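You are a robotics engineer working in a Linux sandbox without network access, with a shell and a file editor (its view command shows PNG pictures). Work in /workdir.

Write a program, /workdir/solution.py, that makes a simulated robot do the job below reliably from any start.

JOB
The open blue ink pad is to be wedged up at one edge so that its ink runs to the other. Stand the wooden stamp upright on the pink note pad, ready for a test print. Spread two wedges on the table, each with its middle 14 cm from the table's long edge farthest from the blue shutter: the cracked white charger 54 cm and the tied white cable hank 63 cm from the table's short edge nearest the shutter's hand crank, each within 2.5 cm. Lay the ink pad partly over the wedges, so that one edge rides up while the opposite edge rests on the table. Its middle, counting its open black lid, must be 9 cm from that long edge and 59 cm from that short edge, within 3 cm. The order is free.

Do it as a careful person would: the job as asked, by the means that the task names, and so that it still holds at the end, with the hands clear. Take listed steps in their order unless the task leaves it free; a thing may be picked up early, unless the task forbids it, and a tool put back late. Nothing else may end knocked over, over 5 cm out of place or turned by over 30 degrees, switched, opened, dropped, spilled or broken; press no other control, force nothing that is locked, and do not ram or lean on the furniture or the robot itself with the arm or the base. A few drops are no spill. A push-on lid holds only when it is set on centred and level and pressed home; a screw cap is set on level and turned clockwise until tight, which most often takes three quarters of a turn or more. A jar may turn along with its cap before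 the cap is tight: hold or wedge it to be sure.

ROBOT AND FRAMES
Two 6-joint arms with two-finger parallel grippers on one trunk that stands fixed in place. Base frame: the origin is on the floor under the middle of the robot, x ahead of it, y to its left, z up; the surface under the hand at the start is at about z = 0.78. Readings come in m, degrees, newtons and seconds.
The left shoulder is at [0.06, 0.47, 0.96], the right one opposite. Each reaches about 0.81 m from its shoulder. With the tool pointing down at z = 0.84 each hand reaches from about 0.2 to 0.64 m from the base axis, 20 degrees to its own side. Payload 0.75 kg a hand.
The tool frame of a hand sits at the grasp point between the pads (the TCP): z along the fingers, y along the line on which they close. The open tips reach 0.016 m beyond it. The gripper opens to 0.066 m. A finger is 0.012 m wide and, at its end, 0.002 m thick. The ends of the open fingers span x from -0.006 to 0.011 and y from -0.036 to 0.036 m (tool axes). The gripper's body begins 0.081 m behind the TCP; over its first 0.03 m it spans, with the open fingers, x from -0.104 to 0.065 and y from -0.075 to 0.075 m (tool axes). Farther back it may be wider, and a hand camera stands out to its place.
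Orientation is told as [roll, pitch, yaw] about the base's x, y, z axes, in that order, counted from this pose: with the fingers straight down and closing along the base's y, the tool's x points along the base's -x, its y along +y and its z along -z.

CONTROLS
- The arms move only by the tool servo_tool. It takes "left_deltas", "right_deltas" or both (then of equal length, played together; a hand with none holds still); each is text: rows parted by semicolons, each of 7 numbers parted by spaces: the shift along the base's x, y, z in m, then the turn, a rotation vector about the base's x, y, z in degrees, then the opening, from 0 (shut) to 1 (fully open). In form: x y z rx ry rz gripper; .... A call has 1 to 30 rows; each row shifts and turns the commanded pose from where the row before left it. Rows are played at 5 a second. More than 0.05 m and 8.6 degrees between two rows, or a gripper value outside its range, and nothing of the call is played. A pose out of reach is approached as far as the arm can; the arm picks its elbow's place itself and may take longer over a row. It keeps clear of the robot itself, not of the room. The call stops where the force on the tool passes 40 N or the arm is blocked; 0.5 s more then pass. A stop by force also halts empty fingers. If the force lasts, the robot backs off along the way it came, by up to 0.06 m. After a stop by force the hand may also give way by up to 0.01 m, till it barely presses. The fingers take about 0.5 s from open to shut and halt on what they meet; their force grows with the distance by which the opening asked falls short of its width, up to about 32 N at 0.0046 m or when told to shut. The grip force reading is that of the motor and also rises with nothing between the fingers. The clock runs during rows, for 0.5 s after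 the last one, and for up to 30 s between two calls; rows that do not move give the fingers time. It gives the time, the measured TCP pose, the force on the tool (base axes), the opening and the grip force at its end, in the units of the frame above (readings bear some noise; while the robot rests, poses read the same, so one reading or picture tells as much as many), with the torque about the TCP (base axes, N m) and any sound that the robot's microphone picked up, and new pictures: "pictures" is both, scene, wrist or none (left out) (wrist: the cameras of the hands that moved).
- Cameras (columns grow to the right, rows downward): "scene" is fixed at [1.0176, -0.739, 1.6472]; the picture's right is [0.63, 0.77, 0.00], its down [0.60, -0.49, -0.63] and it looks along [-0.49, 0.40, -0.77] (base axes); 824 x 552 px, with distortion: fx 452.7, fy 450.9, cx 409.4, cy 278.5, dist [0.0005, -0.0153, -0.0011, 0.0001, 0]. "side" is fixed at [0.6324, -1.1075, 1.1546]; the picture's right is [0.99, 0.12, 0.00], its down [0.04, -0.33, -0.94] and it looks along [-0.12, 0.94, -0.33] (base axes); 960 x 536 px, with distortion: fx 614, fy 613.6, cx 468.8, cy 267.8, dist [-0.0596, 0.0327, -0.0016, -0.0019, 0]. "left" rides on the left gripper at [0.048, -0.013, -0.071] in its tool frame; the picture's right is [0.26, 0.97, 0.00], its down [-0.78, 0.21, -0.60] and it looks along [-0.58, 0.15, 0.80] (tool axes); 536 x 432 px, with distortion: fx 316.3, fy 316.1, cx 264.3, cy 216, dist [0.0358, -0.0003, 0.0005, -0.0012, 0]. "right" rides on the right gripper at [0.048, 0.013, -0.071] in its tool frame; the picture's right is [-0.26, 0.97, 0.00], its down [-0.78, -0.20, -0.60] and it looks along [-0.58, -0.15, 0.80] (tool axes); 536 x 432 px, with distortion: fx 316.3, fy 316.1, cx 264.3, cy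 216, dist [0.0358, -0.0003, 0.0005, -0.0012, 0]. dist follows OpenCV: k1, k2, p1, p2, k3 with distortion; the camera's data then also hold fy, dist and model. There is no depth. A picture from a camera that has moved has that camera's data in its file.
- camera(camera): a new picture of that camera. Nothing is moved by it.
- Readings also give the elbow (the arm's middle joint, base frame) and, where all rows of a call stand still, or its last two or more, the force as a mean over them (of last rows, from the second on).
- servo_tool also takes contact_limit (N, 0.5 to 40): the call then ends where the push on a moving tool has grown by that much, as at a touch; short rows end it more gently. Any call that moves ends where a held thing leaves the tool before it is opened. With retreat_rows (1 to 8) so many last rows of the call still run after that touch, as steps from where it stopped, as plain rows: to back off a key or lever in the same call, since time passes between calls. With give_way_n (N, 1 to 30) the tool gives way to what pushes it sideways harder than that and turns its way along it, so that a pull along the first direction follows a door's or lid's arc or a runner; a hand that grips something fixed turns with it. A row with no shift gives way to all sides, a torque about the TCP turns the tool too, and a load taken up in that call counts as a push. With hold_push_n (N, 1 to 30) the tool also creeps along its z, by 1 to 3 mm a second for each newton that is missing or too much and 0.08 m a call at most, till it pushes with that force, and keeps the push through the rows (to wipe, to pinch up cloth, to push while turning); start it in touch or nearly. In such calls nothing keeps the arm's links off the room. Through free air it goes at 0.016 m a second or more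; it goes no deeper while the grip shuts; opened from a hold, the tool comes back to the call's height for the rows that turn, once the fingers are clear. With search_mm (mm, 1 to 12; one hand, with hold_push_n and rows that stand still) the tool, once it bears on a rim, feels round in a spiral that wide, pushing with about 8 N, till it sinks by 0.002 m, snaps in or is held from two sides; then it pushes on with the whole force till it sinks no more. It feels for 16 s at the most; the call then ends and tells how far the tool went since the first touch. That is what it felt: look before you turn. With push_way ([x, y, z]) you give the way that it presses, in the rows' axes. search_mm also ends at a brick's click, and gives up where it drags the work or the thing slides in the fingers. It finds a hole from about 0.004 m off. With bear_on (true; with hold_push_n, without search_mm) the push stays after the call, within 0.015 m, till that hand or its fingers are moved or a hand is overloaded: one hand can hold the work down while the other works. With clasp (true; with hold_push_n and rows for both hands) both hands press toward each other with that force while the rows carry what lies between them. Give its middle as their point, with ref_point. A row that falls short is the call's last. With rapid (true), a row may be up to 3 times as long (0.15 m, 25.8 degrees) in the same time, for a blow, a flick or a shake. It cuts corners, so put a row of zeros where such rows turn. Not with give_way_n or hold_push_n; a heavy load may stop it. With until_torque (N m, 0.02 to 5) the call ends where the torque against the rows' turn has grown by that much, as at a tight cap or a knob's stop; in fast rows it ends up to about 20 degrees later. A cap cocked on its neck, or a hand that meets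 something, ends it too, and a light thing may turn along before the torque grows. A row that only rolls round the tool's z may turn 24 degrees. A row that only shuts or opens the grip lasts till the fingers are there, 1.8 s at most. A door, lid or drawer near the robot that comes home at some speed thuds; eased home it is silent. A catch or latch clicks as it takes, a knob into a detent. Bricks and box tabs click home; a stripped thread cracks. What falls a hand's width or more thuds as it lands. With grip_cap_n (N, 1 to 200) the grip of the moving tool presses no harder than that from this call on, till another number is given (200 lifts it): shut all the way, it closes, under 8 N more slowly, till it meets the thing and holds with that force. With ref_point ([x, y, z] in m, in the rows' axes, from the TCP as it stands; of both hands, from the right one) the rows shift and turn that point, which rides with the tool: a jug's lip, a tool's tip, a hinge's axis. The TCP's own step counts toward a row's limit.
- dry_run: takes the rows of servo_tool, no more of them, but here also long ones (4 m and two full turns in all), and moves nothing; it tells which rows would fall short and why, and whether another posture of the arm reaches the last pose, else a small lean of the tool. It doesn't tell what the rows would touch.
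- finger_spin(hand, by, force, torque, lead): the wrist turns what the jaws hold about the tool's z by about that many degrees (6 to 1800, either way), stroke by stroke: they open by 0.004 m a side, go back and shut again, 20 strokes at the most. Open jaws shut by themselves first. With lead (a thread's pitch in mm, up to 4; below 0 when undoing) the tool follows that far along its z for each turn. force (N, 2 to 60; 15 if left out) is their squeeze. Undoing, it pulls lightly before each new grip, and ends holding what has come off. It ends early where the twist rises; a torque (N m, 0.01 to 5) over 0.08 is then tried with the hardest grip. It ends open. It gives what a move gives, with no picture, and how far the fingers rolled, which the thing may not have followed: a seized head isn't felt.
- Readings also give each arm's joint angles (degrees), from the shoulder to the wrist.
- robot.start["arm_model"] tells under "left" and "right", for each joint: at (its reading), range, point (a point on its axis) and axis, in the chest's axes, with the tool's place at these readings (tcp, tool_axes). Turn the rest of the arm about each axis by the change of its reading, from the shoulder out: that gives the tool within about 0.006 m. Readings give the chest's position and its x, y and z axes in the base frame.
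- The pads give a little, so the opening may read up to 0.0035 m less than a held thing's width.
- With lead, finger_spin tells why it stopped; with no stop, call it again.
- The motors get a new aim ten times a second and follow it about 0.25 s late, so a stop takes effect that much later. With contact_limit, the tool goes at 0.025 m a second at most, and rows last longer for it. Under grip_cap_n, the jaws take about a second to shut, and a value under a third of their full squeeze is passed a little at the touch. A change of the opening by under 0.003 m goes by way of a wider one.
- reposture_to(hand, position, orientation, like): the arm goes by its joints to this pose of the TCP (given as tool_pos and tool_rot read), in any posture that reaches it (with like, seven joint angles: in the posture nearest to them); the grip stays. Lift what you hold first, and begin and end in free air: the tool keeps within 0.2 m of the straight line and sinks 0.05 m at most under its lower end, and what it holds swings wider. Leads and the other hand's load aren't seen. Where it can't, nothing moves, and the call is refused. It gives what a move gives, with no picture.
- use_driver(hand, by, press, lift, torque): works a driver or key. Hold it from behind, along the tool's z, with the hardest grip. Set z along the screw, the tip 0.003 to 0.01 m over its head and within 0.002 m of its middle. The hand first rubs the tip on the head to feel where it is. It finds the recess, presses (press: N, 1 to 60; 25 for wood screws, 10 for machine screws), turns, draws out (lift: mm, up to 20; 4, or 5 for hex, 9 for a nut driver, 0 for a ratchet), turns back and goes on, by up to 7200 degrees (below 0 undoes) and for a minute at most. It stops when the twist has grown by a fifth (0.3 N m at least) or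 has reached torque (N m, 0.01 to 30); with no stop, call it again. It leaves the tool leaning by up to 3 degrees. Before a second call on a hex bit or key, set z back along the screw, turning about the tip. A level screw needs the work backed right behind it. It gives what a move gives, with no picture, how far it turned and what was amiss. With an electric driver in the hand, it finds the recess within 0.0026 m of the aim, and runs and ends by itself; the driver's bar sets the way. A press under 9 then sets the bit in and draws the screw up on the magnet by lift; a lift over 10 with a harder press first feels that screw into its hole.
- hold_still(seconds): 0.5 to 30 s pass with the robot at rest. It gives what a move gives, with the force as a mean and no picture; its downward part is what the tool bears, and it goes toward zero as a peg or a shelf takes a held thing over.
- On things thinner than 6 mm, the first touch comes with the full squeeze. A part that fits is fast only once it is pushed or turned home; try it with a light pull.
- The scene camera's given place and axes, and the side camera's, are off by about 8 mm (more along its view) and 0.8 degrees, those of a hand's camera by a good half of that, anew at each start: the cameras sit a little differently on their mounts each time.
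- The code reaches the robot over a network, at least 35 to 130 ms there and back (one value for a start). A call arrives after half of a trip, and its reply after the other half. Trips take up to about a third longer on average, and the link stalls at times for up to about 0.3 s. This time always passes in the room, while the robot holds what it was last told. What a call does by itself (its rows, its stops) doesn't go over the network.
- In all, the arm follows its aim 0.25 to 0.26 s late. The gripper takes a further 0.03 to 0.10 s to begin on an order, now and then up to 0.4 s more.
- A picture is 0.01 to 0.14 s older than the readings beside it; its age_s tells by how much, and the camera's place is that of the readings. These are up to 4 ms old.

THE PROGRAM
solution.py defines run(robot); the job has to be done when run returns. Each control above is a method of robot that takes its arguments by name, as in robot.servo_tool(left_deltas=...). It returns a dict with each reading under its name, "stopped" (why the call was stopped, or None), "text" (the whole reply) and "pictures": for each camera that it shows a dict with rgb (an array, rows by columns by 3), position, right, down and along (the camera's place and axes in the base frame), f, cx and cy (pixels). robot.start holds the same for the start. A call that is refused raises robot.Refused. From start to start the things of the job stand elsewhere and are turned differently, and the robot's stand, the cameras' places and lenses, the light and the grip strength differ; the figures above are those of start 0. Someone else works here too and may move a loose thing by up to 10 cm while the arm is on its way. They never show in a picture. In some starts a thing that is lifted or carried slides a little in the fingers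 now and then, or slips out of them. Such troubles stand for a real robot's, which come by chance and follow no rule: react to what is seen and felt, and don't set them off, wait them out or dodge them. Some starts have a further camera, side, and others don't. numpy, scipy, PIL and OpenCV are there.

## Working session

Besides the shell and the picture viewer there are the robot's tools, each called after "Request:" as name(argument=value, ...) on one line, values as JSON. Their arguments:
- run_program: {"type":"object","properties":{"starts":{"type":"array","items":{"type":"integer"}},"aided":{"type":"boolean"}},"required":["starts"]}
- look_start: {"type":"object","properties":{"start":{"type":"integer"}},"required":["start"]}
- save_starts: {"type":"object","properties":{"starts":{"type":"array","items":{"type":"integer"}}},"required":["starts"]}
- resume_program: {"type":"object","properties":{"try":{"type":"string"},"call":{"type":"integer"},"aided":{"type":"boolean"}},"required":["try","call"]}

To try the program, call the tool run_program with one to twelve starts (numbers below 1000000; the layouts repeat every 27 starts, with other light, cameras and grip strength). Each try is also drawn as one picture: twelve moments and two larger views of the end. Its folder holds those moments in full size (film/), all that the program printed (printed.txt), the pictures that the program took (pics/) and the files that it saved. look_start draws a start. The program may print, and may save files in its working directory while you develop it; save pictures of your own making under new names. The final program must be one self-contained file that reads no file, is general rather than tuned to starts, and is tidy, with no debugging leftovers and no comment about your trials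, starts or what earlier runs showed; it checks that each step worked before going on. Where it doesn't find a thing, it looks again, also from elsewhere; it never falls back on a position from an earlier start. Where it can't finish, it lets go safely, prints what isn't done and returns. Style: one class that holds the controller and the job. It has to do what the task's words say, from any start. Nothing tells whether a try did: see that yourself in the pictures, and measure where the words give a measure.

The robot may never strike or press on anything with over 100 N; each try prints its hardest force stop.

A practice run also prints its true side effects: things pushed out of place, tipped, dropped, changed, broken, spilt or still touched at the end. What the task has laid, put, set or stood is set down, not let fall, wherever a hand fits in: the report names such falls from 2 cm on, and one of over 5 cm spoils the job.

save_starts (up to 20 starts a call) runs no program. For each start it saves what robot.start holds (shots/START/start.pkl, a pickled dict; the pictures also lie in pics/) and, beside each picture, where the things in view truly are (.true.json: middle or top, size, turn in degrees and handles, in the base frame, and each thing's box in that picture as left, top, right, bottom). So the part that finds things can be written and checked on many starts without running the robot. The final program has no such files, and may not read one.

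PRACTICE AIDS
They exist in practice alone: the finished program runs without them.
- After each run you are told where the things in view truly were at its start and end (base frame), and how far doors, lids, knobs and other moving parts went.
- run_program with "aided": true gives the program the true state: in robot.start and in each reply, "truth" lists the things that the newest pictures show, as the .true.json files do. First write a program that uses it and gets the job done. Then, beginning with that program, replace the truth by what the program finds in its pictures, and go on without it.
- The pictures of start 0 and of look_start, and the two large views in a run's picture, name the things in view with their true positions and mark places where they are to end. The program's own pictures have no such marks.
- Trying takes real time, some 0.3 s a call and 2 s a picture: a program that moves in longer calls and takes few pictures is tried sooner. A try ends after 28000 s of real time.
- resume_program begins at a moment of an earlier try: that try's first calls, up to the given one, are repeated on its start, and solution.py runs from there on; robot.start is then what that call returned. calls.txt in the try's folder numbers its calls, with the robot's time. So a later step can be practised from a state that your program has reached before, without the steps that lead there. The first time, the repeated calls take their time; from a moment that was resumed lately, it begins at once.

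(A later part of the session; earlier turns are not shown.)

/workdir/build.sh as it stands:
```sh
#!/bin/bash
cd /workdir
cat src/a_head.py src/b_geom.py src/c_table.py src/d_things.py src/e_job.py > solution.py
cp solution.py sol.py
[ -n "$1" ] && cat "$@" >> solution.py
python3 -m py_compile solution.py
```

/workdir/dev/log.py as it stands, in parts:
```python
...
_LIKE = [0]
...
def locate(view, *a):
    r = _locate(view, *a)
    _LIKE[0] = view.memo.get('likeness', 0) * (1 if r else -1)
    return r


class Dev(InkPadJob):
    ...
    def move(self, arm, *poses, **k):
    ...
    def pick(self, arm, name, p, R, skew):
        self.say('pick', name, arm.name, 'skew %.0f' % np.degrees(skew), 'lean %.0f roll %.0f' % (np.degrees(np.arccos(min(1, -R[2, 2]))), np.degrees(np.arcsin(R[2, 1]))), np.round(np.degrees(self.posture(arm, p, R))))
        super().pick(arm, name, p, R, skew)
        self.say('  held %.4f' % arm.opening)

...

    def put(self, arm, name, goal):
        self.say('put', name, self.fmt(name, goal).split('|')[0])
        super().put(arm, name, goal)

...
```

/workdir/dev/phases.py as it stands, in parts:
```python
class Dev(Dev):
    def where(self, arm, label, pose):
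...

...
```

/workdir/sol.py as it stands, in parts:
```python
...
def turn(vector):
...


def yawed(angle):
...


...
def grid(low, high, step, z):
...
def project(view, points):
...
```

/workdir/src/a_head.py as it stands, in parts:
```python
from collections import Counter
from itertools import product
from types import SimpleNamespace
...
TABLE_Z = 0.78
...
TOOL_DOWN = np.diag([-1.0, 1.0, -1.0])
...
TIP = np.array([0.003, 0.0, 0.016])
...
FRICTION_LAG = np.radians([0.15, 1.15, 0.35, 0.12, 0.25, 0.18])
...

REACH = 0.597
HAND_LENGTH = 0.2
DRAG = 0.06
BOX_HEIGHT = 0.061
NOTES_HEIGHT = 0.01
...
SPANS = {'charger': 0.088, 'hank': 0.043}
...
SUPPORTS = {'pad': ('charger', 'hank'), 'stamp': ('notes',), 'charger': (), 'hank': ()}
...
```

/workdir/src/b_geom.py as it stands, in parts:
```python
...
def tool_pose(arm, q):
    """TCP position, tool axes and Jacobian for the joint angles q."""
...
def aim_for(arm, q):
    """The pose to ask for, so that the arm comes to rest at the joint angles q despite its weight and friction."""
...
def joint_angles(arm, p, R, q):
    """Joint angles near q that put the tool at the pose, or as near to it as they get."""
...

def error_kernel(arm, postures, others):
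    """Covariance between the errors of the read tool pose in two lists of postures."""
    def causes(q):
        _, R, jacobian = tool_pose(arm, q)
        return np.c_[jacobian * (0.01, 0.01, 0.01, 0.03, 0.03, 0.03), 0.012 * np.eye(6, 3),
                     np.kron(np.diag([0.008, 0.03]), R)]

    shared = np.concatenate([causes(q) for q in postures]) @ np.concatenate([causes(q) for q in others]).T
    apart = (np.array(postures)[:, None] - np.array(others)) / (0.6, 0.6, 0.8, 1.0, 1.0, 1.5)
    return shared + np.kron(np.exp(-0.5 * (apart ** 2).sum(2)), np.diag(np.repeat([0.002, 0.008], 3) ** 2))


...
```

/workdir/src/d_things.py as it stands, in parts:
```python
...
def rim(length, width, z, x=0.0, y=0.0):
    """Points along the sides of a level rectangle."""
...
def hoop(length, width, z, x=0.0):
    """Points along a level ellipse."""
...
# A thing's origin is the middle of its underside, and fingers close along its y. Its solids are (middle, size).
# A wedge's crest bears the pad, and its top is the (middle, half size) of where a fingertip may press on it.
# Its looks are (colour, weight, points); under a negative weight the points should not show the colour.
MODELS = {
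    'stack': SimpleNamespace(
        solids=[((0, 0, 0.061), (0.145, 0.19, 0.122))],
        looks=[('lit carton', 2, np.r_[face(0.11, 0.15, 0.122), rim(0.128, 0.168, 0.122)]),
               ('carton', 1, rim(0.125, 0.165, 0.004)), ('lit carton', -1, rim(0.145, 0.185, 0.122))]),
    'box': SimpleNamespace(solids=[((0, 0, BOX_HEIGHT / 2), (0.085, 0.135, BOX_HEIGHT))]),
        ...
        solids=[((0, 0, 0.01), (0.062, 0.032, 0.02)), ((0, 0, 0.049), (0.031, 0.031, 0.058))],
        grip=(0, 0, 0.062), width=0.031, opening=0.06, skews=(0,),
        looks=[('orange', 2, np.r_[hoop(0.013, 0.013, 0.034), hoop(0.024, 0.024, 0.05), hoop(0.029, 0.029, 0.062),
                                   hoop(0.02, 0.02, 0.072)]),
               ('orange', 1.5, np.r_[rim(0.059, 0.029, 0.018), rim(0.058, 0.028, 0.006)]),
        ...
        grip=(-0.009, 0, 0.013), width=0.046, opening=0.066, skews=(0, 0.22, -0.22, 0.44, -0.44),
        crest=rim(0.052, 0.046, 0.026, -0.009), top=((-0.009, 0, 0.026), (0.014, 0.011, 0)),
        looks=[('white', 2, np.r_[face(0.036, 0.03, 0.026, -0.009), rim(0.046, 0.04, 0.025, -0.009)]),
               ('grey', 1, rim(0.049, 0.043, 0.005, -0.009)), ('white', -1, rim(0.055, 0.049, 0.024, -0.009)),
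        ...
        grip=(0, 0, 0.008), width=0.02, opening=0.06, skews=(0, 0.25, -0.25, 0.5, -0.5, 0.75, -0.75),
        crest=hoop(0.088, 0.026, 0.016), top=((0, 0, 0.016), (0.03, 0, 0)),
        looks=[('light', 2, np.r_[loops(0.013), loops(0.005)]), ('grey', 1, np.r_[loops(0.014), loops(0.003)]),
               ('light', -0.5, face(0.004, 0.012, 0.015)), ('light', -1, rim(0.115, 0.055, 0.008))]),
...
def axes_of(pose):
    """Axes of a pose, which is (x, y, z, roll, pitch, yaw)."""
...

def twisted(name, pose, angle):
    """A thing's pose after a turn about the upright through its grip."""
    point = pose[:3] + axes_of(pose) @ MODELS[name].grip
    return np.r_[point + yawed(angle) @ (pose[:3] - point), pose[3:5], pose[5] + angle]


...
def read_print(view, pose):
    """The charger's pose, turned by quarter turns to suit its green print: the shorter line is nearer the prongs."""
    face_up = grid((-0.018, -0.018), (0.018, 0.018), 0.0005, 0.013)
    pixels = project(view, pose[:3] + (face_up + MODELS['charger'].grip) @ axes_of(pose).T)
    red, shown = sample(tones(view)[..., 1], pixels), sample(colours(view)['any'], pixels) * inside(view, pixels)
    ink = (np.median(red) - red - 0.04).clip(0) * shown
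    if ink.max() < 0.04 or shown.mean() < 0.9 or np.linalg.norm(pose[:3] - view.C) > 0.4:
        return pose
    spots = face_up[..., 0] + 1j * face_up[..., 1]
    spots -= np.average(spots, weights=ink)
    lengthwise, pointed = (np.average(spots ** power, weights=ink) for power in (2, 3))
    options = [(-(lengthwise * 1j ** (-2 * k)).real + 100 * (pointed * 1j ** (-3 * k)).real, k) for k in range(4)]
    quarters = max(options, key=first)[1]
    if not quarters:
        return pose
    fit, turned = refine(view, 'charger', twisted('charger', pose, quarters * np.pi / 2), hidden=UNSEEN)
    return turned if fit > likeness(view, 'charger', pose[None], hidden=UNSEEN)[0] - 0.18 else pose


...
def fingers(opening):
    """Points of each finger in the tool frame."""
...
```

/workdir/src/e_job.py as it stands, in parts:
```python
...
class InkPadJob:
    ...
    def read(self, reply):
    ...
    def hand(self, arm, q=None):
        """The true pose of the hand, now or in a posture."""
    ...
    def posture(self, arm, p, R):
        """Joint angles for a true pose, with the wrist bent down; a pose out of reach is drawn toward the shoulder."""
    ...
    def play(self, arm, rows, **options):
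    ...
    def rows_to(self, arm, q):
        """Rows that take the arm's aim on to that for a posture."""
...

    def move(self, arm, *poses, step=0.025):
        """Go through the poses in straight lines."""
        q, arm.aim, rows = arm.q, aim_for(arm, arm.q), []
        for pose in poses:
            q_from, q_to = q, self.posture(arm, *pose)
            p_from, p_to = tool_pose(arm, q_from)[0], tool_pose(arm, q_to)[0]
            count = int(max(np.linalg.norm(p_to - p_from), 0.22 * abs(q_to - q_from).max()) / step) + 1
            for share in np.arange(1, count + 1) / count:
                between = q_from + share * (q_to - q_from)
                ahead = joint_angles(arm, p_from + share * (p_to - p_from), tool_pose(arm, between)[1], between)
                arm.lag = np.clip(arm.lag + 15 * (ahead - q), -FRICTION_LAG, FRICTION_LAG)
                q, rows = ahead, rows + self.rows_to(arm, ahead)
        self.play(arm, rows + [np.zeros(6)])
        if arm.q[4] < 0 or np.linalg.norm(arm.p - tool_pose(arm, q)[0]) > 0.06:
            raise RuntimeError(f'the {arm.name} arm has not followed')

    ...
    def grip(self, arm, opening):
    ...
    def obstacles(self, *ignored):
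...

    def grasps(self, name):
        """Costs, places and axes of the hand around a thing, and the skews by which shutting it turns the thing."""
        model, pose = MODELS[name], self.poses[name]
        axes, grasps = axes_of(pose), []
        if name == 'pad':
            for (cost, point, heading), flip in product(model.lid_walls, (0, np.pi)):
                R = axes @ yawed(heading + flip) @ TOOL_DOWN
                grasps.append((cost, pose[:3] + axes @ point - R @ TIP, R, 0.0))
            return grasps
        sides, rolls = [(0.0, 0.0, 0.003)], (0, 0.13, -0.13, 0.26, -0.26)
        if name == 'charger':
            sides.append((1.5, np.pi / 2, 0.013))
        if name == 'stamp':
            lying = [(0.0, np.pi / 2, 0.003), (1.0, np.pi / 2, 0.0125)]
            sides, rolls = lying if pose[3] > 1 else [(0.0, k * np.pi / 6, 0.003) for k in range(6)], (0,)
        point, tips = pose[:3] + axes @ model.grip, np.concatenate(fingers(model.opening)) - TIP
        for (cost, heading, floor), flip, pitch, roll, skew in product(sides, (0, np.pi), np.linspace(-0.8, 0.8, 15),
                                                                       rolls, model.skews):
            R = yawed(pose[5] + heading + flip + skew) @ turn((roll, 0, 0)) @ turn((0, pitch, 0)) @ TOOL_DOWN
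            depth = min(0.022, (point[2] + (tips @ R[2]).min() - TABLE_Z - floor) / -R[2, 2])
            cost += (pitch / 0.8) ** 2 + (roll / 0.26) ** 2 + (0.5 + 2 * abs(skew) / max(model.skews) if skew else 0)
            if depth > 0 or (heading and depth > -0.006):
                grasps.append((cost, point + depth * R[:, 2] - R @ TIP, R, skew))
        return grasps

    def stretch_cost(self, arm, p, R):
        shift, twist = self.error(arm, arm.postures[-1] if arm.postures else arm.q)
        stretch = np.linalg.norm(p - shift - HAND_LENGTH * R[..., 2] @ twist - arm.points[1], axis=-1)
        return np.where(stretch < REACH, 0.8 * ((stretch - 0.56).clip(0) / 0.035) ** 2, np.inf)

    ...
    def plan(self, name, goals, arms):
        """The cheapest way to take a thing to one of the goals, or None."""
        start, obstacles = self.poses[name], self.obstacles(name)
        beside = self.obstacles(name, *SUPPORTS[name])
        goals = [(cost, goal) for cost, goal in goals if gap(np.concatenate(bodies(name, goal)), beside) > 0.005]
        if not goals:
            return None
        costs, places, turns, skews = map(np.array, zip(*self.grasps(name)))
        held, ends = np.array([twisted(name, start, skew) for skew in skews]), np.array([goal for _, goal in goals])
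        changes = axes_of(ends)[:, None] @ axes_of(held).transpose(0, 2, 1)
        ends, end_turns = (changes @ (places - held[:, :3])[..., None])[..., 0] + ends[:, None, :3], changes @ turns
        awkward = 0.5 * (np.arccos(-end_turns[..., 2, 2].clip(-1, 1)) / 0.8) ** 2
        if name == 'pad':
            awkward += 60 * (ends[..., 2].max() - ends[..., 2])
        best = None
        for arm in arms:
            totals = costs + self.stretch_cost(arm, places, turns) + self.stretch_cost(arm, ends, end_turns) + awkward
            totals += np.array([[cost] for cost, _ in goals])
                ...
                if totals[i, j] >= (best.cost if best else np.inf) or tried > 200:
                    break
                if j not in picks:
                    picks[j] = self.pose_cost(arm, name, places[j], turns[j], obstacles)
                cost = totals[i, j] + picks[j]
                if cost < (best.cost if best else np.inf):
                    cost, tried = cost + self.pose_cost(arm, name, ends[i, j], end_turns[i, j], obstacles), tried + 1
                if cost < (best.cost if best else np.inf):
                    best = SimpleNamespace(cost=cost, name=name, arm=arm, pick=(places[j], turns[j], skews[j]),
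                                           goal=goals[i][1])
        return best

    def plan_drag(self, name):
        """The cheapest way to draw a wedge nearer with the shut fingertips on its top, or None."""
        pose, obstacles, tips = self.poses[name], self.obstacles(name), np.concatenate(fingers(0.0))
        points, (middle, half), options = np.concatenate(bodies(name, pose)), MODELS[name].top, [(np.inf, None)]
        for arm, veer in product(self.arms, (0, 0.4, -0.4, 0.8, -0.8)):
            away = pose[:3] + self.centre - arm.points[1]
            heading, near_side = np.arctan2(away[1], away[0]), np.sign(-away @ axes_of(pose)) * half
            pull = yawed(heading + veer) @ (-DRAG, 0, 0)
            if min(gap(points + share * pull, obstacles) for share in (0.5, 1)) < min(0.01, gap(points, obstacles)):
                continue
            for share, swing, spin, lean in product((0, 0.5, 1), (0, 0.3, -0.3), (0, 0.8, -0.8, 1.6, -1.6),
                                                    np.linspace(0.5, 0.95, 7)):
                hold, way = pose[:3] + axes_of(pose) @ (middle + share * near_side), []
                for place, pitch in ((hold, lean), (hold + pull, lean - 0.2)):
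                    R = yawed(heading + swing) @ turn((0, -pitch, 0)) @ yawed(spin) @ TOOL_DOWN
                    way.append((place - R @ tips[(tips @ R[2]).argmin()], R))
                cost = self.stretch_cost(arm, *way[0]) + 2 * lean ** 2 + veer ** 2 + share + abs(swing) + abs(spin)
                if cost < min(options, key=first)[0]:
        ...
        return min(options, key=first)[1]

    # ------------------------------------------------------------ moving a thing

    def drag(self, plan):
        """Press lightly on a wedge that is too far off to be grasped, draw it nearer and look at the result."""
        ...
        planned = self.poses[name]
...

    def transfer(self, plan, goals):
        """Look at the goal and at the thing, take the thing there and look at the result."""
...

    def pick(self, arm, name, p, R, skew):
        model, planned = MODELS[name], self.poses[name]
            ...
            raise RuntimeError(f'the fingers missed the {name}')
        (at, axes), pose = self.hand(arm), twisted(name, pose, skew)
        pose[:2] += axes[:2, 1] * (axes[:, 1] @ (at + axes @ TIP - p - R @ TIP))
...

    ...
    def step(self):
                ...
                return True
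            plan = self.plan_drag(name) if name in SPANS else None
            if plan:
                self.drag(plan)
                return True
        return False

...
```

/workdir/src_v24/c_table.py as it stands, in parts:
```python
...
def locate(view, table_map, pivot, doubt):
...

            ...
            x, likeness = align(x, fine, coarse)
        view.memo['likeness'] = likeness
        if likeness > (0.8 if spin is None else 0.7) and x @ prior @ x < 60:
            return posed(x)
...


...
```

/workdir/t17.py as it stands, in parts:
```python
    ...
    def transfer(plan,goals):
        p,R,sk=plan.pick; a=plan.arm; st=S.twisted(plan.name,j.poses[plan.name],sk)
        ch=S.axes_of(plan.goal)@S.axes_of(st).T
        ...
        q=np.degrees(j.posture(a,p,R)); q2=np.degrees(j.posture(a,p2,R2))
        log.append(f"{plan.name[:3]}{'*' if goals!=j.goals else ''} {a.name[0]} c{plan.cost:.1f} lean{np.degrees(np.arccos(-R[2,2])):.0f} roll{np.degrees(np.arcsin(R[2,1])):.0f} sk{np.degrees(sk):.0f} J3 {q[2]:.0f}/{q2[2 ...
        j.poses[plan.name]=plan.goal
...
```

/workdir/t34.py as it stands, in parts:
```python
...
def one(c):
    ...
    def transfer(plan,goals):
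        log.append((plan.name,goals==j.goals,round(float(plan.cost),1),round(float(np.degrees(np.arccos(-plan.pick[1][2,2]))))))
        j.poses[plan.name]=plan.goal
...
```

```bash
cd /workdir && rm -rf src_v30 && cp -r src src_v30 && python3 - <<'E'
s=open('src/e_job.py').read()
a=s.index("    def plan_drag(self, name):"); b=s.index("    # ------------------------------------------------------------ moving a thing")
s=s[:a]+s[b:]
a=s.index("    def drag(self, plan):"); b=s.index("    def transfer(self, plan, goals):")
s=s[:a]+s[b:]
s=s.replace("""            plan = self.plan_drag(name) if name in SPANS else None
            if plan:
                self.drag(plan)
                return True
""","")
a=s.index("    def grasps(self, name):"); b=s.index("    def stretch_cost(")
s=s[:a]+'''    def grasps(self, name):
        """Costs, places and axes of the hand around a thing, and the poses into which shutting it turns the thing."""
        model, pose = MODELS[name], self.poses[name]
        axes, grasps = axes_of(pose), []
        if name == 'pad':
            for (cost, point, heading), flip in product(model.lid_walls, (0, np.pi)):
                R = axes @ yawed(heading + flip) @ TOOL_DOWN
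                grasps.append((cost, pose[:3] + axes @ point - R @ TIP, R, pose))
            return grasps
        sides, rolls = model.sides, (0, 0.13, -0.13, 0.26, -0.26)
        if name == 'stamp':
            sides, rolls = sides if pose[3] > 1 else [(0.0, k * np.pi / 6, 0.003, 0) for k in range(6)], (0,)
        middle, tips = pose[:3] + axes @ model.grip, np.concatenate(fingers(model.opening)) - TIP
        for (cost, heading, floor, short), flip, pitch, roll, skew in product(
                sides, (0, np.pi), np.linspace(-0.92, 0.92, 17), rolls, model.skews):
            R = yawed(pose[5] + heading + flip + skew) @ turn((roll, 0, 0)) @ turn((0, pitch, 0)) @ TOOL_DOWN
            along = yawed(pose[5] + heading)[:, 0]
            point = middle - along * np.sign(along @ R[:, 2]) * max(0, short - model.width / 2 * np.tan(abs(skew)))
            depth = min(0.0 if short else 0.022, (point[2] + (tips @ R[2]).min() - TABLE_Z - floor) / -R[2, 2])
            cost += (pitch / 0.8) ** 2 + (roll / 0.26) ** 2 + (0.5 + 2 * abs(skew) / max(model.skews) if skew else 0)
            if depth > (-0.006 if heading or short else 0) and (abs(pitch) > 0.5 or not short):
                grasps.append((cost, point + depth * R[:, 2] - R @ TIP, R, twisted(pose, point, skew)))
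        return grasps

'''+s[b:]
s=s.replace("""        start, obstacles = self.poses[name], self.obstacles(name)
        beside = self.obstacles(name, *SUPPORTS[name])
""","""        obstacles, beside = self.obstacles(name), self.obstacles(name, *SUPPORTS[name])
""")
s=s.replace("""        costs, places, turns, skews = map(np.array, zip(*self.grasps(name)))
        held, ends = np.array([twisted(name, start, skew) for skew in skews]), np.array([goal for _, goal in goals])
""","""        costs, places, turns, held = map(np.array, zip(*self.grasps(name)))
        ends = np.array([goal for _, goal in goals])
""")
s=s.replace("pick=(places[j], turns[j], skews[j])","pick=(places[j], turns[j], held[j])")
s=s.replace("def pick(self, arm, name, p, R, skew):","def pick(self, arm, name, p, R, held):")
s=s.replace("(at, axes), pose = self.hand(arm), twisted(name, pose, skew)","(at, axes), pose = self.hand(arm), pose + held - planned")
open('src/e_job.py','w').write(s)

s=open('src/d_things.py').read()
s=s.replace('''def twisted(name, pose, angle):
    """A thing's pose after a turn about the upright through its grip."""
    point = pose[:3] + axes_of(pose) @ MODELS[name].grip
''','''def twisted(pose, point, angle):
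    """A pose after a turn about the upright through a point."""
''')
s=s.replace("""    face_up = grid((-0.018, -0.018), (0.018, 0.018), 0.0005, 0.013)
    pixels = project(view, pose[:3] + (face_up + MODELS['charger'].grip) @ axes_of(pose).T)
""","""    middle = pose[:3] + axes_of(pose) @ MODELS['charger'].grip
    face_up = grid((-0.018, -0.018), (0.018, 0.018), 0.0005, 0.013)
    pixels = project(view, middle + face_up @ axes_of(pose).T)
""")
s=s.replace("twisted('charger', pose, quarters * np.pi / 2)","twisted(pose, middle, quarters * np.pi / 2)")
s=s.replace("""# A wedge's crest bears the pad, and its top is the (middle, half size) of where a fingertip may press on it.
""","""# Its sides are ways to grasp it: (cost, heading, least height of the fingertips, how far short of the grip they stay).
# Skews are angles by which the fingers may be out of square with it. A wedge's crest bears the pad.
""")
s=s.replace("""        grip=(0, 0, 0.062), width=0.031, opening=0.06, skews=(0,),
""","""        grip=(0, 0, 0.062), width=0.031, opening=0.06, skews=(0,),
        sides=[(0, np.pi / 2, 0.003, 0), (1, np.pi / 2, 0.0125, 0)],
""")
s=s.replace("""        crest=rim(0.052, 0.046, 0.026, -0.009), top=((-0.009, 0, 0.026), (0.014, 0.011, 0)),
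""","""        sides=[(0, 0, 0.003, 0), (1.5, np.pi / 2, 0.013, 0), (4, 0, 0.003, 0.019), (5.5, np.pi / 2, 0.003, 0.016)],
        crest=rim(0.052, 0.046, 0.026, -0.009),
""")
s=s.replace("""        crest=hoop(0.088, 0.026, 0.016), top=((0, 0, 0.016), (0.03, 0, 0)),
""","""        sides=[(0, 0, 0.003, 0), (4, 0, 0.003, 0.026)],
        crest=hoop(0.088, 0.026, 0.016),
""")
open('src/d_things.py','w').write(s)
s=open('src/a_head.py').read()
s=s.replace("DRAG = 0.06\n","")
open('src/a_head.py','w').write(s)
s=open('t34.py').read()
s=s.replace("round(float(np.degrees(np.arccos(-plan.pick[1][2,2]))))))","round(float(np.degrees(np.arccos(-plan.pick[1][2,2])))),round(float(np.degrees(j.posture(plan.arm,*plan.pick[:2])[2])))))")
open('t34.py','w').write(s)
E
./build.sh && (time python3 t34.py .7 .9 3 v) 2>&1 | tail -90 | cut -c1-150
```

```text
charger {0.68: 0.1278, 0.7: 0.0963, 0.72: 0.0639, 0.74: 0.038, 0.76: 0.0102, 0.78: 0.0028, 0.8: 0.0} 0.789
hank {0.68: 0.1713, 0.7: 0.1296, 0.72: 0.0796, 0.74: 0.0435, 0.76: 0.0185, 0.78: 0.0037, 0.8: 0.0} 0.788
stamp {0.68: 0.0009, 0.7: 0.0, 0.72: 0.0, 0.74: 0.0, 0.76: 0.0, 0.78: 0.0, 0.8: 0.0} 0.683
82 failed 11
16 hank 0.700 yaw 4 [] [('hank', True, 3.3, 33, 32)]
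15 hank 0.701 yaw 9 [] [('hank', True, 3.5, 40, 46)]
11 charger 0.701 yaw 40 [] [('charger', True, 2.0, 40, 45)]
17 charger 0.702 yaw -265 [] [('charger', True, 3.5, 40, 39)]
2 hank 0.702 yaw -8 [] [('hank', True, 2.8, 40, 35)]
15 hank 0.703 yaw -14 [] [('hank', True, 4.2, 33, 37)]
9 hank 0.703 yaw 7 [] [('hank', True, 2.7, 40, 37)]
18 charger 0.704 yaw -222 [] [('charger', True, 9.7, 48, 44)]
10 charger 0.705 yaw -86 [] [('charger', True, 3.8, 40, 34)]
15 hank 0.705 yaw 7 [] [('hank', True, 2.7, 40, 38)]
9 hank 0.705 yaw 2 [] [('hank', True, 3.6, 40, 44)]
15 hank 0.706 yaw 16 [] [('hank', True, 2.7, 40, 44)]
23 hank 0.706 yaw -11 [] [('hank', True, 4.3, 40, 43)]
24 hank 0.707 yaw 3 [] [('hank', True, 8.6, 34, 41)]
1 hank 0.707 yaw -10 [] [('hank', True, 3.6, 40, 42)]
26 charger 0.708 yaw -15 [] [('charger', True, 1.9, 34, 39)]
24 hank 0.709 yaw -2 [] [('hank', True, 4.0, 40, 35)]
8 charger 0.710 yaw -270 [] [('charger', True, 4.3, 40, 37)]
24 hank 0.711 yaw 10 [] [('hank', True, 11.1, 40, 38)]
17 charger 0.712 yaw -285 [] [('charger', True, 4.6, 34, 38)]
10 charger 0.713 yaw -78 [] [('charger', True, 3.6, 40, 38)]
10 charger 0.713 yaw -67 [] [('charger', True, 3.2, 40, 46)]
8 charger 0.714 yaw -273 [] [('charger', True, 4.8, 40, 42)]
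5 charger 0.714 yaw -141 [] [('charger', True, 3.4, 40, 44)]
17 charger 0.715 yaw -271 [] [('charger', True, 4.9, 40, 41)]
17 charger 0.715 yaw -256 [] [('charger', True, 3.9, 40, 36)]
20 charger 0.716 yaw 7 [] [('charger', True, 2.3, 40, 45)]
15 hank 0.717 yaw 13 [] [('hank', True, 4.4, 40, 38)]
2 hank 0.718 yaw 7 [] [('hank', True, 3.7, 40, 40)]
8 charger 0.719 yaw -274 [] [('charger', True, 4.3, 40, 35)]
18 charger 0.721 yaw -239 [] [('charger', True, 6.2, 40, 36)]
9 hank 0.722 yaw 7 [] [('hank', True, 5.1, 40, 39)]
18 charger 0.723 yaw -227 [] [('charger', True, 3.5, 40, 37)]
2 hank 0.723 yaw 7 [] [('hank', True, 4.5, 40, 38)]
10 charger 0.725 yaw -76 [] [('charger', True, 3.8, 40, 33)]
10 charger 0.725 yaw -65 [] [('charger', True, 5.7, 40, 34)]
5 charger 0.726 yaw -157 [] [('charger', True, 3.5, 47, 42)]
1 hank 0.727 yaw 12 [] [('hank', False, 11.3, 46, 47), ('hank', True, 0.4, 7, 78)]
13 hank 0.728 yaw 8 [] [('hank', True, 9.2, 34, 32)]
5 charger 0.729 yaw -162 [] [('charger', True, 3.7, 47, 38)]
3 charger 0.731 yaw -170 [] [('charger', True, 6.4, 47, 38)]
24 hank 0.732 yaw -17 ['hank', 'pad'] []
8 charger 0.733 yaw -271 [] [('charger', True, 6.0, 40, 36)]
24 hank 0.734 yaw 1 [] [('hank', False, 10.6, 46, 38), ('hank', True, 0.5, 0, 65)]
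5 charger 0.735 yaw -146 [] [('charger', True, 6.4, 40, 37)]
9 hank 0.736 yaw 8 [] [('hank', True, 11.1, 40, 39)]
2 hank 0.736 yaw -6 [] [('hank', False, 10.5, 46, 39), ('hank', True, 0.4, 7, 56)]
5 charger 0.737 yaw -136 [] [('charger', True, 6.5, 40, 37)]
16 hank 0.738 yaw -11 [] [('hank', True, 10.4, 40, 38)]
24 hank 0.739 yaw 13 [] [('hank', False, 12.1, 40, 37), ('hank', True, 0.5, 0, 65)]
24 hank 0.740 yaw -10 [] [('hank', True, 10.4, 40, 38)]
2 hank 0.740 yaw -16 [] [('hank', False, 14.1, 40, 37), ('hank', True, 0.4, 7, 56)]
23 hank 0.740 yaw -6 [] [('hank', True, 8.2, 40, 37)]
5 charger 0.741 yaw -133 [] [('charger', True, 6.6, 40, 34)]
18 charger 0.742 yaw -222 [] [('charger', True, 7.9, 46, 43)]
20 charger 0.744 yaw 3 [] [('charger', True, 7.5, 46, 44)]
26 charger 0.745 yaw -9 [] [('charger', True, 5.2, 47, 41)]
10 charger 0.746 yaw -79 [] [('charger', True, 10.0, 42, 38)]
24 hank 0.747 yaw 8 [] [('hank', False, 11.7, 40, 37), ('hank', True, 0.5, 0, 65)]
10 charger 0.748 yaw -72 [] [('charger', True, 9.1, 42, 37)]
17 charger 0.749 yaw -285 [] [('charger', True, 6.1, 47, 38)]
24 hank 0.750 yaw -17 [] [('hank', False, 14.3, 47, 42), ('hank', True, 0.5, 0, 65)]
23 hank 0.751 yaw -1 [] [('hank', True, 10.0, 47, 44)]
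2 hank 0.752 yaw 5 [] [('hank', False, 12.9, 47, 41), ('hank', True, 0.4, 7, 56)]
20 charger 0.752 yaw 23 [] [('charger', True, 8.5, 46, 41)]
20 charger 0.753 yaw 25 ['charger', 'pad'] []
13 hank 0.753 yaw -1 [] [('hank', False, 13.6, 47, 42), ('hank', True, 0.6, 7, 68)]
20 charger 0.755 yaw 3 [] [('charger', True, 7.3, 42, 39)]
5 charger 0.757 yaw -155 [] [('charger', True, 11.6, 48, 38)]
18 charger 0.757 yaw -228 ['charger', 'pad'] []
24 hank 0.758 yaw -2 [] [('hank', False, 13.7, 47, 40), ('hank', True, 0.5, 0, 65)]
23 hank 0.760 yaw -15 [] [('hank', True, 10.2, 47, 38)]
24 hank 0.762 yaw 7 [] [('hank', False, 14.3, 47, 42), ('hank', True, 0.5, 0, 65)]
23 hank 0.764 yaw 2 [] [('hank', False, 14.1, 47, 38), ('hank', True, 0.2, 0, 73)]
3 charger 0.766 yaw -160 ['charger', 'pad'] []
9 hank 0.767 yaw -6 ['hank', 'pad'] []
23 hank 0.768 yaw -4 ['hank', 'pad'] []
24 hank 0.774 yaw -3 ['hank', 'pad'] []
20 charger 0.775 yaw 35 ['charger', 'pad'] []
23 hank 0.780 yaw 2 ['hank', 'pad'] []
20 charger 0.782 yaw 4 ['charger', 'pad'] []
20 charger 0.789 yaw 2 ['charger', 'pad'] []

real	3m16.246s
user	5m52.912s
sys	0m0.931s
```

```bash
cd /workdir && python3 - <<'E'
s=open('src/e_job.py').read()
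a=s.index("    def move(self, arm, *poses, step=0.025):"); b=s.index("        self.play(arm, rows + [np.zeros(6)])\n        if arm.q[4] < 0")
s=s[:a]+'''    def move(self, arm, *poses, step=0.025):
        """Go through the poses, in straight lines as far as the elbow is well bent."""
        q, arm.aim, rows = arm.q, aim_for(arm, arm.q), []
        for pose in poses:
            for ahead in way(arm, q, self.posture(arm, *pose), step, 0.06 if arm.load else 1.0):
                arm.lag = np.clip(arm.lag + 15 * (ahead - q), -FRICTION_LAG, FRICTION_LAG)
                q, rows = ahead, rows + self.rows_to(arm, ahead)
'''+s[b:]
s=s.replace("""        return np.where(stretch < REACH, 0.8 * ((stretch - 0.56).clip(0) / 0.035) ** 2, np.inf)""",
"""        return np.where(stretch < REACH, 1.5 * ((stretch - 0.555).clip(0) / 0.02).clip(0, 1.2) ** 2, np.inf)""")
open('src/e_job.py','w').write(s)
s=open('src/b_geom.py').read()
s=s.replace('''def error_kernel(arm, postures, others):''','''def arches(q_from, q_to, step, span):
    """Postures that lift and lower the arm in turn, while the elbow's angle changes by at most span in each arch.

    Near full stretch, the friction of a shoulder and an elbow that turn opposite ways would read as a collision.
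    """
    feet, postures = np.linspace(q_from, q_to, int(abs(q_to - q_from)[2] / span) + 2), []
    for a, b in zip(feet, feet[1:]):
        shoulder, elbow = abs(b - a)[1:3] / 2 + 0.008
        top = (a + b) / 2 + (0, -shoulder, -elbow, 0, shoulder + elbow, 0)
        for start, end in ((a, top), (top, b)):
            count = int((abs(end - start) * (0.7, 0.7, 0.35, 0.22, 0.22, 0.22)).max() / min(step, 0.015)) + 2
            postures += list(np.linspace(start, end, count + 1)[1:])
    return postures


def way(arm, q_from, q_to, step, span):
    """Postures along the straight line between two others, with arches where the elbow is nearly straight."""
    p_from, p_to = tool_pose(arm, q_from)[0], tool_pose(arm, q_to)[0]
    count = int(max(np.linalg.norm(p_to - p_from), 0.22 * abs(q_to - q_from).max()) / step) + 2
    line = [joint_angles(arm, p, tool_pose(arm, q)[1], q)
            for p, q in zip(np.linspace(p_from, p_to, count), np.linspace(q_from, q_to, count))]
    postures = []
    for bent, legs in groupby(zip(line, line[1:]), key=lambda leg: min(leg[0][2], leg[1][2]) > BENT_ELBOW):
        starts, ends = zip(*legs)
        postures += ends if bent else arches(starts[0], ends[-1], step, span)
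    return postures


def error_kernel(arm, postures, others):''')
open('src/b_geom.py','w').write(s)
s=open('src/a_head.py').read()
s=s.replace("from itertools import product","from itertools import groupby, product").replace("REACH = 0.597\n","REACH = 0.597\nBENT_ELBOW = 0.8\n")
open('src/a_head.py','w').write(s)
s=open('dev/log.py').read()
a=s.index("    def drag(self, plan):"); b=s.index("    def put(self, arm, name, goal):")
s=s[:a]+s[b:]
s=s.replace("""    def pick(self, arm, name, p, R, skew):
""","""    def pick(self, arm, name, p, R, held):
        skew = held[5] - self.poses[name][5]
""").replace("super().pick(arm, name, p, R, skew)","super().pick(arm, name, p, R, held)")
s=s.replace("""    _LIKE[0] = view.memo.get('likeness', 0) * (1 if r else -1)""","""    _LIKE[0] = 1 if r else -1""")
open('dev/log.py','w').write(s)
s=open('src/c_table.py').read()
s=s.replace("        view.memo['likeness'] = likeness\n","")
open('src/c_table.py','w').write(s)
s=open('t17.py').read()
s=s.replace("p,R,sk=plan.pick; a=plan.arm; st=S.twisted(plan.name,j.poses[plan.name],sk)","p,R,st=plan.pick; a=plan.arm; sk=st[5]-j.poses[plan.name][5]")
s=s.replace(""" J6 {q[5]:.0f}/{q2[5]:.0f} yaw{np.degrees(plan.goal[5]):.0f}""","")
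open('t17.py','w').write(s)
E
./build.sh dev/log.py && (python3 t17.py 0 14 > /tmp/a.txt & python3 t17.py 14 27 > /tmp/b.txt; wait; cat /tmp/a.txt /tmp/b.txt | sed 's/ roll0//g; s/ sk0//g; s/lean/L/g')
```

```text
0 cha l c1.0 L20 J3 62/72 | han r c1.0 L20 J3 54/68 | sta r c0.0 L0 J3 79/138 | pad l c1.9 L0 J3 112/97 [] 3.9
1 cha r c1.9 L34 roll-7 J3 58/54 | han l c3.4 L33 sk-14 J3 51/54 | sta r c0.1 L13 J3 58/107 | pad l c1.8 L0 J3 62/65 [] 2.6
2 cha r c1.9 L34 roll-7 J3 78/54 | han r c2.5 L33 sk14 J3 55/77 | sta r c0.2 L13 J3 57/109 | pad l c1.8 L0 J3 75/65 [] 3.1
3 han l c0.2 L0 J3 67/87 | sta r c0.0 L0 J3 70/75 | cha l c3.5 L34 roll7 J3 34/82 | pad l c1.9 L0 J3 107/108 [] 3.4
4 cha r c3.1 L47 roll-7 J3 75/55 | han l c0.3 L0 J3 69/87 | sta r c0.0 L0 J3 105/120 | pad l c1.9 L0 J3 106/108 [] 2.9
5 sta r c0.0 L0 J3 77/60 | cha l c5.3 L40 J3 42/100 | han r c4.9 L20 sk43 J3 53/57 | pad l c1.9 L0 J3 74/80 [] 3.5
6 cha r c1.7 L34 roll7 J3 90/57 | han r c0.5 L10 roll7 J3 76/61 | sta r c0.0 L0 J3 59/131 | pad l c1.9 L0 J3 75/65 [] 3.3
7 cha r c2.2 L34 roll-7 J3 102/55 | han l c1.8 L33 J3 52/81 | sta r c0.0 L0 J3 98/72 | pad l c1.9 L0 J3 86/90 [] 3.5
8 cha r c2.7 L34 roll-7 J3 53/63 | han l c1.2 L20 J3 55/57 | sta r c0.0 L0 J3 114/125 | pad l c1.5 L0 J3 62/76 [] 3.5
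9 sta r c0.0 L0 J3 91/111 | cha r c3.8 L47 roll-7 J3 73/53 | han l c5.0 L40 sk-29 J3 50/76 | pad l c1.5 L0 J3 81/80 [] 5.9
10 han r c0.2 L7 J3 60/65 | sta r c0.0 L0 J3 78/116 | cha r c5.4 L40 sk-13 J3 64/61 | pad l c1.3 L0 J3 57/76 [] 3.1
11 cha r c2.2 L34 roll-7 J3 57/55 | han l c0.5 L13 J3 60/71 | sta r c0.0 L0 J3 70/122 | pad l c1.9 L0 J3 86/89 [] 3.3
12 cha r c2.1 L40 roll-7 J3 89/57 | han r c0.6 L20 J3 66/59 | sta r c0.0 L0 J3 84/125 | pad l c1.8 L0 J3 98/89 [] 3.1
13 cha r c1.1 L21 roll-7 J3 71/56 | sta r c0.0 L7 J3 62/115 | han r c4.6 L40 sk29 J3 52/88 | pad l c1.9 L0 J3 80/76 [] 4.5
14 cha r c1.5 L34 roll-7 J3 96/58 | han r c0.4 L7 J3 90/57 | sta r c0.0 L0 J3 93/121 | pad l c1.9 L0 J3 84/97 [] 4.0
15 han r c3.3 L33 sk-14 J3 52/60 | sta r c0.0 L0 J3 58/124 | cha r c4.4 L40 roll-7 J3 91/39 | pad l c1.8 L0 J3 88/80 [] 4.6
16 cha r c2.0 L40 roll7 J3 66/60 | han r c3.0 L33 sk14 J3 52/69 | sta r c0.1 L7 J3 64/128 | pad l c1.9 L0 J3 91/89 [] 4.8
17 cha r c3.0 L40 roll-7 J3 52/59 | han l c0.6 L13 J3 60/71 | sta r c0.3 L20 J3 75/100 | pad l c1.9 L0 J3 87/89 [] 3.7
18 cha r c2.7 L33 J3 56/75 | han l c2.6 L33 J3 75/52 | sta r c0.0 L0 J3 74/113 | pad l c1.9 L0 J3 82/59 [] 2.9
19 cha r c3.1 L47 roll-7 J3 81/55 | han l c1.1 L26 J3 55/98 | sta r c0.0 L0 J3 87/106 | pad l c1.9 L0 J3 88/108 [] 3.9
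20 cha r c2.2 L40 roll-7 J3 56/75 | han r c0.5 L10 roll7 J3 87/74 | sta r c0.0 L0 J3 75/114 | pad l c2.2 L0 J3 90/62 [] 4.3
21 han r c1.4 L26 J3 70/61 | sta r c0.0 L0 J3 83/115 | cha r c3.4 L40 roll7 J3 72/50 | pad l c1.9 L0 J3 99/80 [] 5.2
22 cha r c2.9 L21 roll-7 J3 77/35 | han r c0.6 L20 J3 58/68 | sta r c0.0 L0 J3 83/115 | pad l c1.9 L0 J3 112/97 [] 4.5
23 cha l c1.7 L27 roll-7 J3 63/81 | sta r c0.0 L0 J3 88/126 | han l c4.5 L40 sk-29 J3 53/88 | pad l c1.9 L0 J3 100/97 [] 2.8
24 cha r c3.3 L40 J3 67/57 | han r c3.3 L40 sk14 J3 59/73 | sta r c0.0 L0 J3 75/113 | pad l c2.2 L0 J3 89/78 [] 3.5
25 han r c1.3 L26 J3 57/61 | sta r c0.0 L0 J3 78/123 | cha r c3.5 L40 roll7 J3 64/50 | pad l c1.9 L0 J3 97/80 [] 6.5
26 cha l c2.7 L40 roll-7 J3 53/101 | han l c0.3 L7 J3 57/67 | sta r c0.2 L13 J3 59/104 | pad l c1.9 L0 J3 91/90 [] 1.7
```

```bash
cd /workdir && python3 - <<'E'
s=open('src/e_job.py').read()
s=s.replace("""1.5 * ((stretch - 0.555).clip(0) / 0.02).clip(0, 1.2) ** 2, np.inf)""","""np.interp(stretch, (0.555, 0.568, 0.574, REACH), (0, 0.25, 1, 1.8)), np.inf)""")
open('src/e_job.py','w').write(s)
E
cat > dev/verbose.py <<'E'


VERBOSE = True
E
./build.sh dev/log.py dev/verbose.py
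```

```text
(no output)
```

Request:
resume_program(try="029_start5", call=62, aided=true)

```text
start 5: the program ran to its end; ended at 306 s after 52 calls; force stops 0; side effects: none; picture: runs/031_start5/film.png
truly, at the start (base frame, m): rubber stamp middle [0.504, -0.237, 0.819], turned -100.0 degrees; sticky notes middle [0.454, -0.097, 0.785], turned -173.0 degrees; cracked wall charger middle [0.571, -0.027, 0.793], turned -60.0 degrees; packing table top [0.68, 0.05, 0.78], turned -90.0 degrees; tied cable hank middle [0.568, -0.09, 0.788], turned -90.0 degrees; ink pad middle [0.5, 0.34, 0.849], turned 0.0 degrees; flap of the unsealed speaker box middle [0.5, 0.275, 0.812], turned to 0.0 degrees (shut 0.0, open 70.0); unsealed speaker box middle [0.5, 0.34, 0.811], turned 0.0 degrees; seal label middle [0.707, -0.232, 0.899], turned 94.0 degrees; seal end of the sealed speaker box marked f middle [0.711, -0.232, 0.903], turned to 90.0 degrees (shut 0.0, open 90.0); flap of the sealed speaker box marked f middle [0.708, -0.231, 0.874], turned to -0.0 degrees (shut 0.0, open 70.0); seal label middle [0.707, -0.229, 0.837], turned 97.0 degrees; seal end of the loosely sealed speaker box middle [0.707, -0.321, 0.907], turned to 22.0 degrees (shut 0.0, open 90.0); seal label middle [0.705, -0.321, 0.899], turned 95.0 degrees; flap of the sealed speaker box marked d middle [0.709, -0.23, 0.812], turned to 0.0 degrees (shut 0.0, open 70.0); flap of the loosely sealed speaker box middle [0.707, -0.322, 0.874], turned to -0.0 degrees (shut 0.0, open 70.0)
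truly, at the end (base frame, m): rubber stamp middle [0.454, -0.096, 0.829], turned -76.0 degrees; sticky notes middle [0.454, -0.097, 0.785], turned -172.0 degrees; cracked wall charger middle [0.443, 0.117, 0.793], turned -74.0 degrees; packing table top [0.68, 0.05, 0.78], turned -90.0 degrees; tied cable hank middle [0.432, 0.031, 0.788], turned -85.0 degrees; ink pad middle [0.384, 0.071, 0.802], turned 9.0 degrees; unsealed speaker box middle [0.5, 0.34, 0.811], turned 0.0 degrees; flap of the unsealed speaker box middle [0.5, 0.274, 0.812], turned to 0.0 degrees (shut 0.0, open 70.0)
truly, parts that move: flap of the unsealed speaker box turns from 0 (shut) to 70 (open) degrees: 0 at the start, 0 to 0 on the way, 0 at the end; seal end of the sealed speaker box marked f turns from 0 (shut) to 90 (open) degrees: 90 at the start, 90 to 90 on the way, 90 at the end; flap of the sealed speaker box marked f turns from 0 (shut) to 70 (open) degrees: -0 at the start, -0 to -0 on the way, -0 at the end; seal end of the loosely sealed speaker box turns from 0 (shut) to 90 (open) degrees: 22 at the start, 22 to 22 on the way, 22 at the end; flap of the sealed speaker box marked d turns from 0 (shut) to 70 (open) degrees: 0 at the start, 0 to 0 on the way, 0 at the end; flap of the loosely sealed speaker box turns from 0 (shut) to 70 (open) degrees: -0 at the start, -0 to -0 on the way, -0 at the end; curled stray label end turns from 0 (shut) to 90 (open) degrees: -64 at the start, -64 to -64 on the way, -64 at the end; second strip of backing paper turns from 0 (shut) to 100 (open) degrees: -4 at the start, -4 to -4 on the way, -4 at the end
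The job is done.
cpu 38 s, robot 302 s, calls 51
SCORE charger 3,-3 z13 t0 y-164 | hank -8,1 z8 t0 y5 | stamp 0,1 z49 t0 y-76 | pad -6,1 z22 t15 y9
```

```bash
cd /workdir && grep -v survey runs/031_start5/log.txt | cut -c1-180 | head -32
```

```text
[3 166s]     move left [-282.   87.  910.] err [ 2. -0.  4.] [ 0.2 -0.3 -0.3] q [44. 26. 81. -0. 73.  2.] want [44. 26. 82. -0. 72.  2.] F [3.7, -2.5, 6.7] o 0.0659
[5 172s]     move left [-205.   86.  936.] err [-2.  3. -3.] [0.2 0.2 0.1] q [38. 38. 57.  1. 86.  2.] want [38. 39. 55.  1. 87.  2.] F [-22.6, 17.2, -5.0] o 0.0659
[6 173s]   spot hand charger 0.86/0.88 -20 -39 13 r0 p0 y-152 | err -2 -0 -0 y1 tilt0 loc 1.00
[6 173s] pick charger left skew 0 lean 48 roll 15 [ 33.  67.  38.  23.  31. -49.]
[7 180s]     move left [-64.  35. 842.] err [ 2. -3.  4.] [-0.3  0.1 -0.4] q [ 31.  50.  66.  37.  23. -65.] want [ 31.  49.  67.  37.  22. -66.] F [4.1, -0.7, 5.5] o 0.0659
[8 180s]   spot hand charger 0.70/0.72 -15 -40 13 r0 p0 y-151 | err 3 -1 -0 y2 tilt0 loc -1.00
[9 184s]     move left [-42.   7. 832.] err [-1.  2. -2.] [-0.   0.6  0.1] q [ 32.  58.  52.  27.  27. -54.] want [ 32.  58.  52.  27.  27. -54.] F [-10.0, 6.4, 5.2] o 0.0659
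[10 185s]     move left [-42.   7. 832.] err [ 0.  0. -0.] [-0.  -0.1  0.1] q [ 32.  58.  52.  27.  27. -54.] want [ 32.  58.  52.  27.  27. -54.] F [-21.9, 13.8, 5.3] o 0.0659
[12 197s]     move left [-25. -12. 809.] err [-1. -1.  1.] [ 0.3  0.2 -0. ] q [ 33.  69.  34.  21.  33. -47.] want [ 33.  69.  34.  21.  33. -47.] F [-25.6, 14.7, 7.0] o 0.0659
[12 197s]   descend empty x2 from [-17.  19.  23.] err [-1. -1.  1.] [ 0.3  0.2 -0. ] F [-25.6, 14.7, 7.0]
[14 201s]     move left [-25. -14. 833.] err [ 1. -0.  2.] [ 0.2 -0.3  0.2] q [ 33.  67.  34.  19.  34. -45.] want [ 33.  67.  34.  20.  34. -46.] F [-1.4, -0.1, 4.6] o 0.0526
[14 201s]   held 0.0526
[17 216s]     move left [-241.   97.  831.] err [-0.  0.  2.] [-0.3 -0.4 -0.2] q [  32.   25.  118.  112.   22. -151.] want [  32.   25.  118.  112.   21. -150.] F [3.2, -1.7, 5.3]
[18 217s] put charger -237 70 13 r0 p0 y-163 
[19 218s]     move left [-241.   97.  825.] err [-1.  1. -1.] [ 0.3  0.2 -0.3] q [  32.   26.  118.  113.   22. -152.] want [  32.   26.  118.  114.   22. -153.] F [-10.7, 7.8, 6.1
[20 221s]     move left [-241.   97.  810.] err [ 2. -1.  4.] [-0.3  0.   0.2] q [  32.   28.  117.  118.   22. -157.] want [  32.   29.  118.  119.   23. -158.] F [-9.0, 7.3, 8.6]
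[20 221s]   descend charger x1 from [-1.  1. 14.] err [ 2. -1.  4.] [-0.3  0.   0.2] F [-9.0, 7.3, 8.6]
[21 222s]   let go from 0.0526 F [-0.4, 3.3, -3.0]
[23 225s]     move left [-258.  128.  847.] err [ 2. -2.  1.] [-0.2 -0.2 -0.1] q [  29.   19.  124.  111.   23. -151.] want [  29.   19.  125.  111.   23. -152.] F [12.5, -9.1, -10
[24 231s]     move left [-274.   89.  936.] err [-2.  1. -1.] [0.1 0.2 0.1] q [43. 26. 77.  1. 78.  3.] want [43. 27. 76.  1. 78.  3.] F [-15.4, 14.4, -3.4] o 0.0658
[25 232s]   spot hand charger 0.88/0.88 -239 67 13 r0 p0 y-163 | err -2 -0 -0 y1 tilt0 loc 1.00
[26 237s]     move left [-450.  275. 1020.] err [ 1. -2. -2.] [ 0.1 -0.3  0.1] q [ 39. -25. 122.   1.  83.  15.] want [ 39. -25. 122.   1.  83.  14.] F [10.4, -9.8, 3.4] o 0.0658
[28 246s]     move left [-332.   47.  926.] err [-0.  3.  2.] [-0.3  0.1  0.2] q [51. 25. 81.  1. 75.  2.] want [52. 26. 80.  1. 75.  3.] F [3.5, -3.6, 6.5] o 0.0658
[29 247s]   spot hand charger 0.70/0.86 -239 67 13 r0 p0 y-164 | err -2 0 -0 y-0 tilt0 loc 1.00
[29 247s]   spot hand hank 0.72/0.72 -248 -20 8 r0 p0 y-174 | err -0 -1 -0 y-179 tilt0 loc 1.00
[30 253s]     move left [-229.  253.  985.] err [ 1. -2. -1.] [ 0.4  0.2 -0.4] q [23. 15. 85.  1. 81.  3.] want [22. 14. 85.  1. 81.  3.] F [-12.5, 4.5, -4.7] o 0.0658
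[31 254s]   spot hand pad 0.96/0.98 -182 291 69 r0 p0 y1 | err -2 1 -0 y1 tilt0 loc 1.00
[31 254s] pick pad left skew 0 lean 0 roll 0 [ 12.  37.  73.   1.  71. -76.]
[32 262s]     move left [-128.  323.  926.] err [-1. -0.  2.] [0.1 0.3 0.4] q [ 11.  33.  68.   0.  81. -77.] want [ 11.  33.  68.   1.  80. -78.] F [5.8, -1.8, 6.7] o 0.0658
[33 263s]   spot hand pad 0.54/0.81 -182 290 69 r0 p0 y2 | err -2 0 -0 y2 tilt0 loc 1.00
[35 267s]     move left [-129.  309.  881.] err [1. 1. 1.] [-0.3  0.1 -0.4] q [ 12.  35.  72.   1.  73. -76.] want [ 12.  35.  73.   1.  73. -75.] F [5.2, -0.8, 6.3] o 0.0361
[36 270s]     move left [-129.  309.  857.] err [ 0. -1.  4.] [-0.  -0.4  0. ] q [ 12.  36.  75.   1.  70. -75.] want [ 12.  37.  75.   1.  70. -75.] F [6.5, -0.2, 11.1] o 0.0361
```

```bash
cd /workdir && ./build.sh dev/log.py
```

```text
(no output)
```

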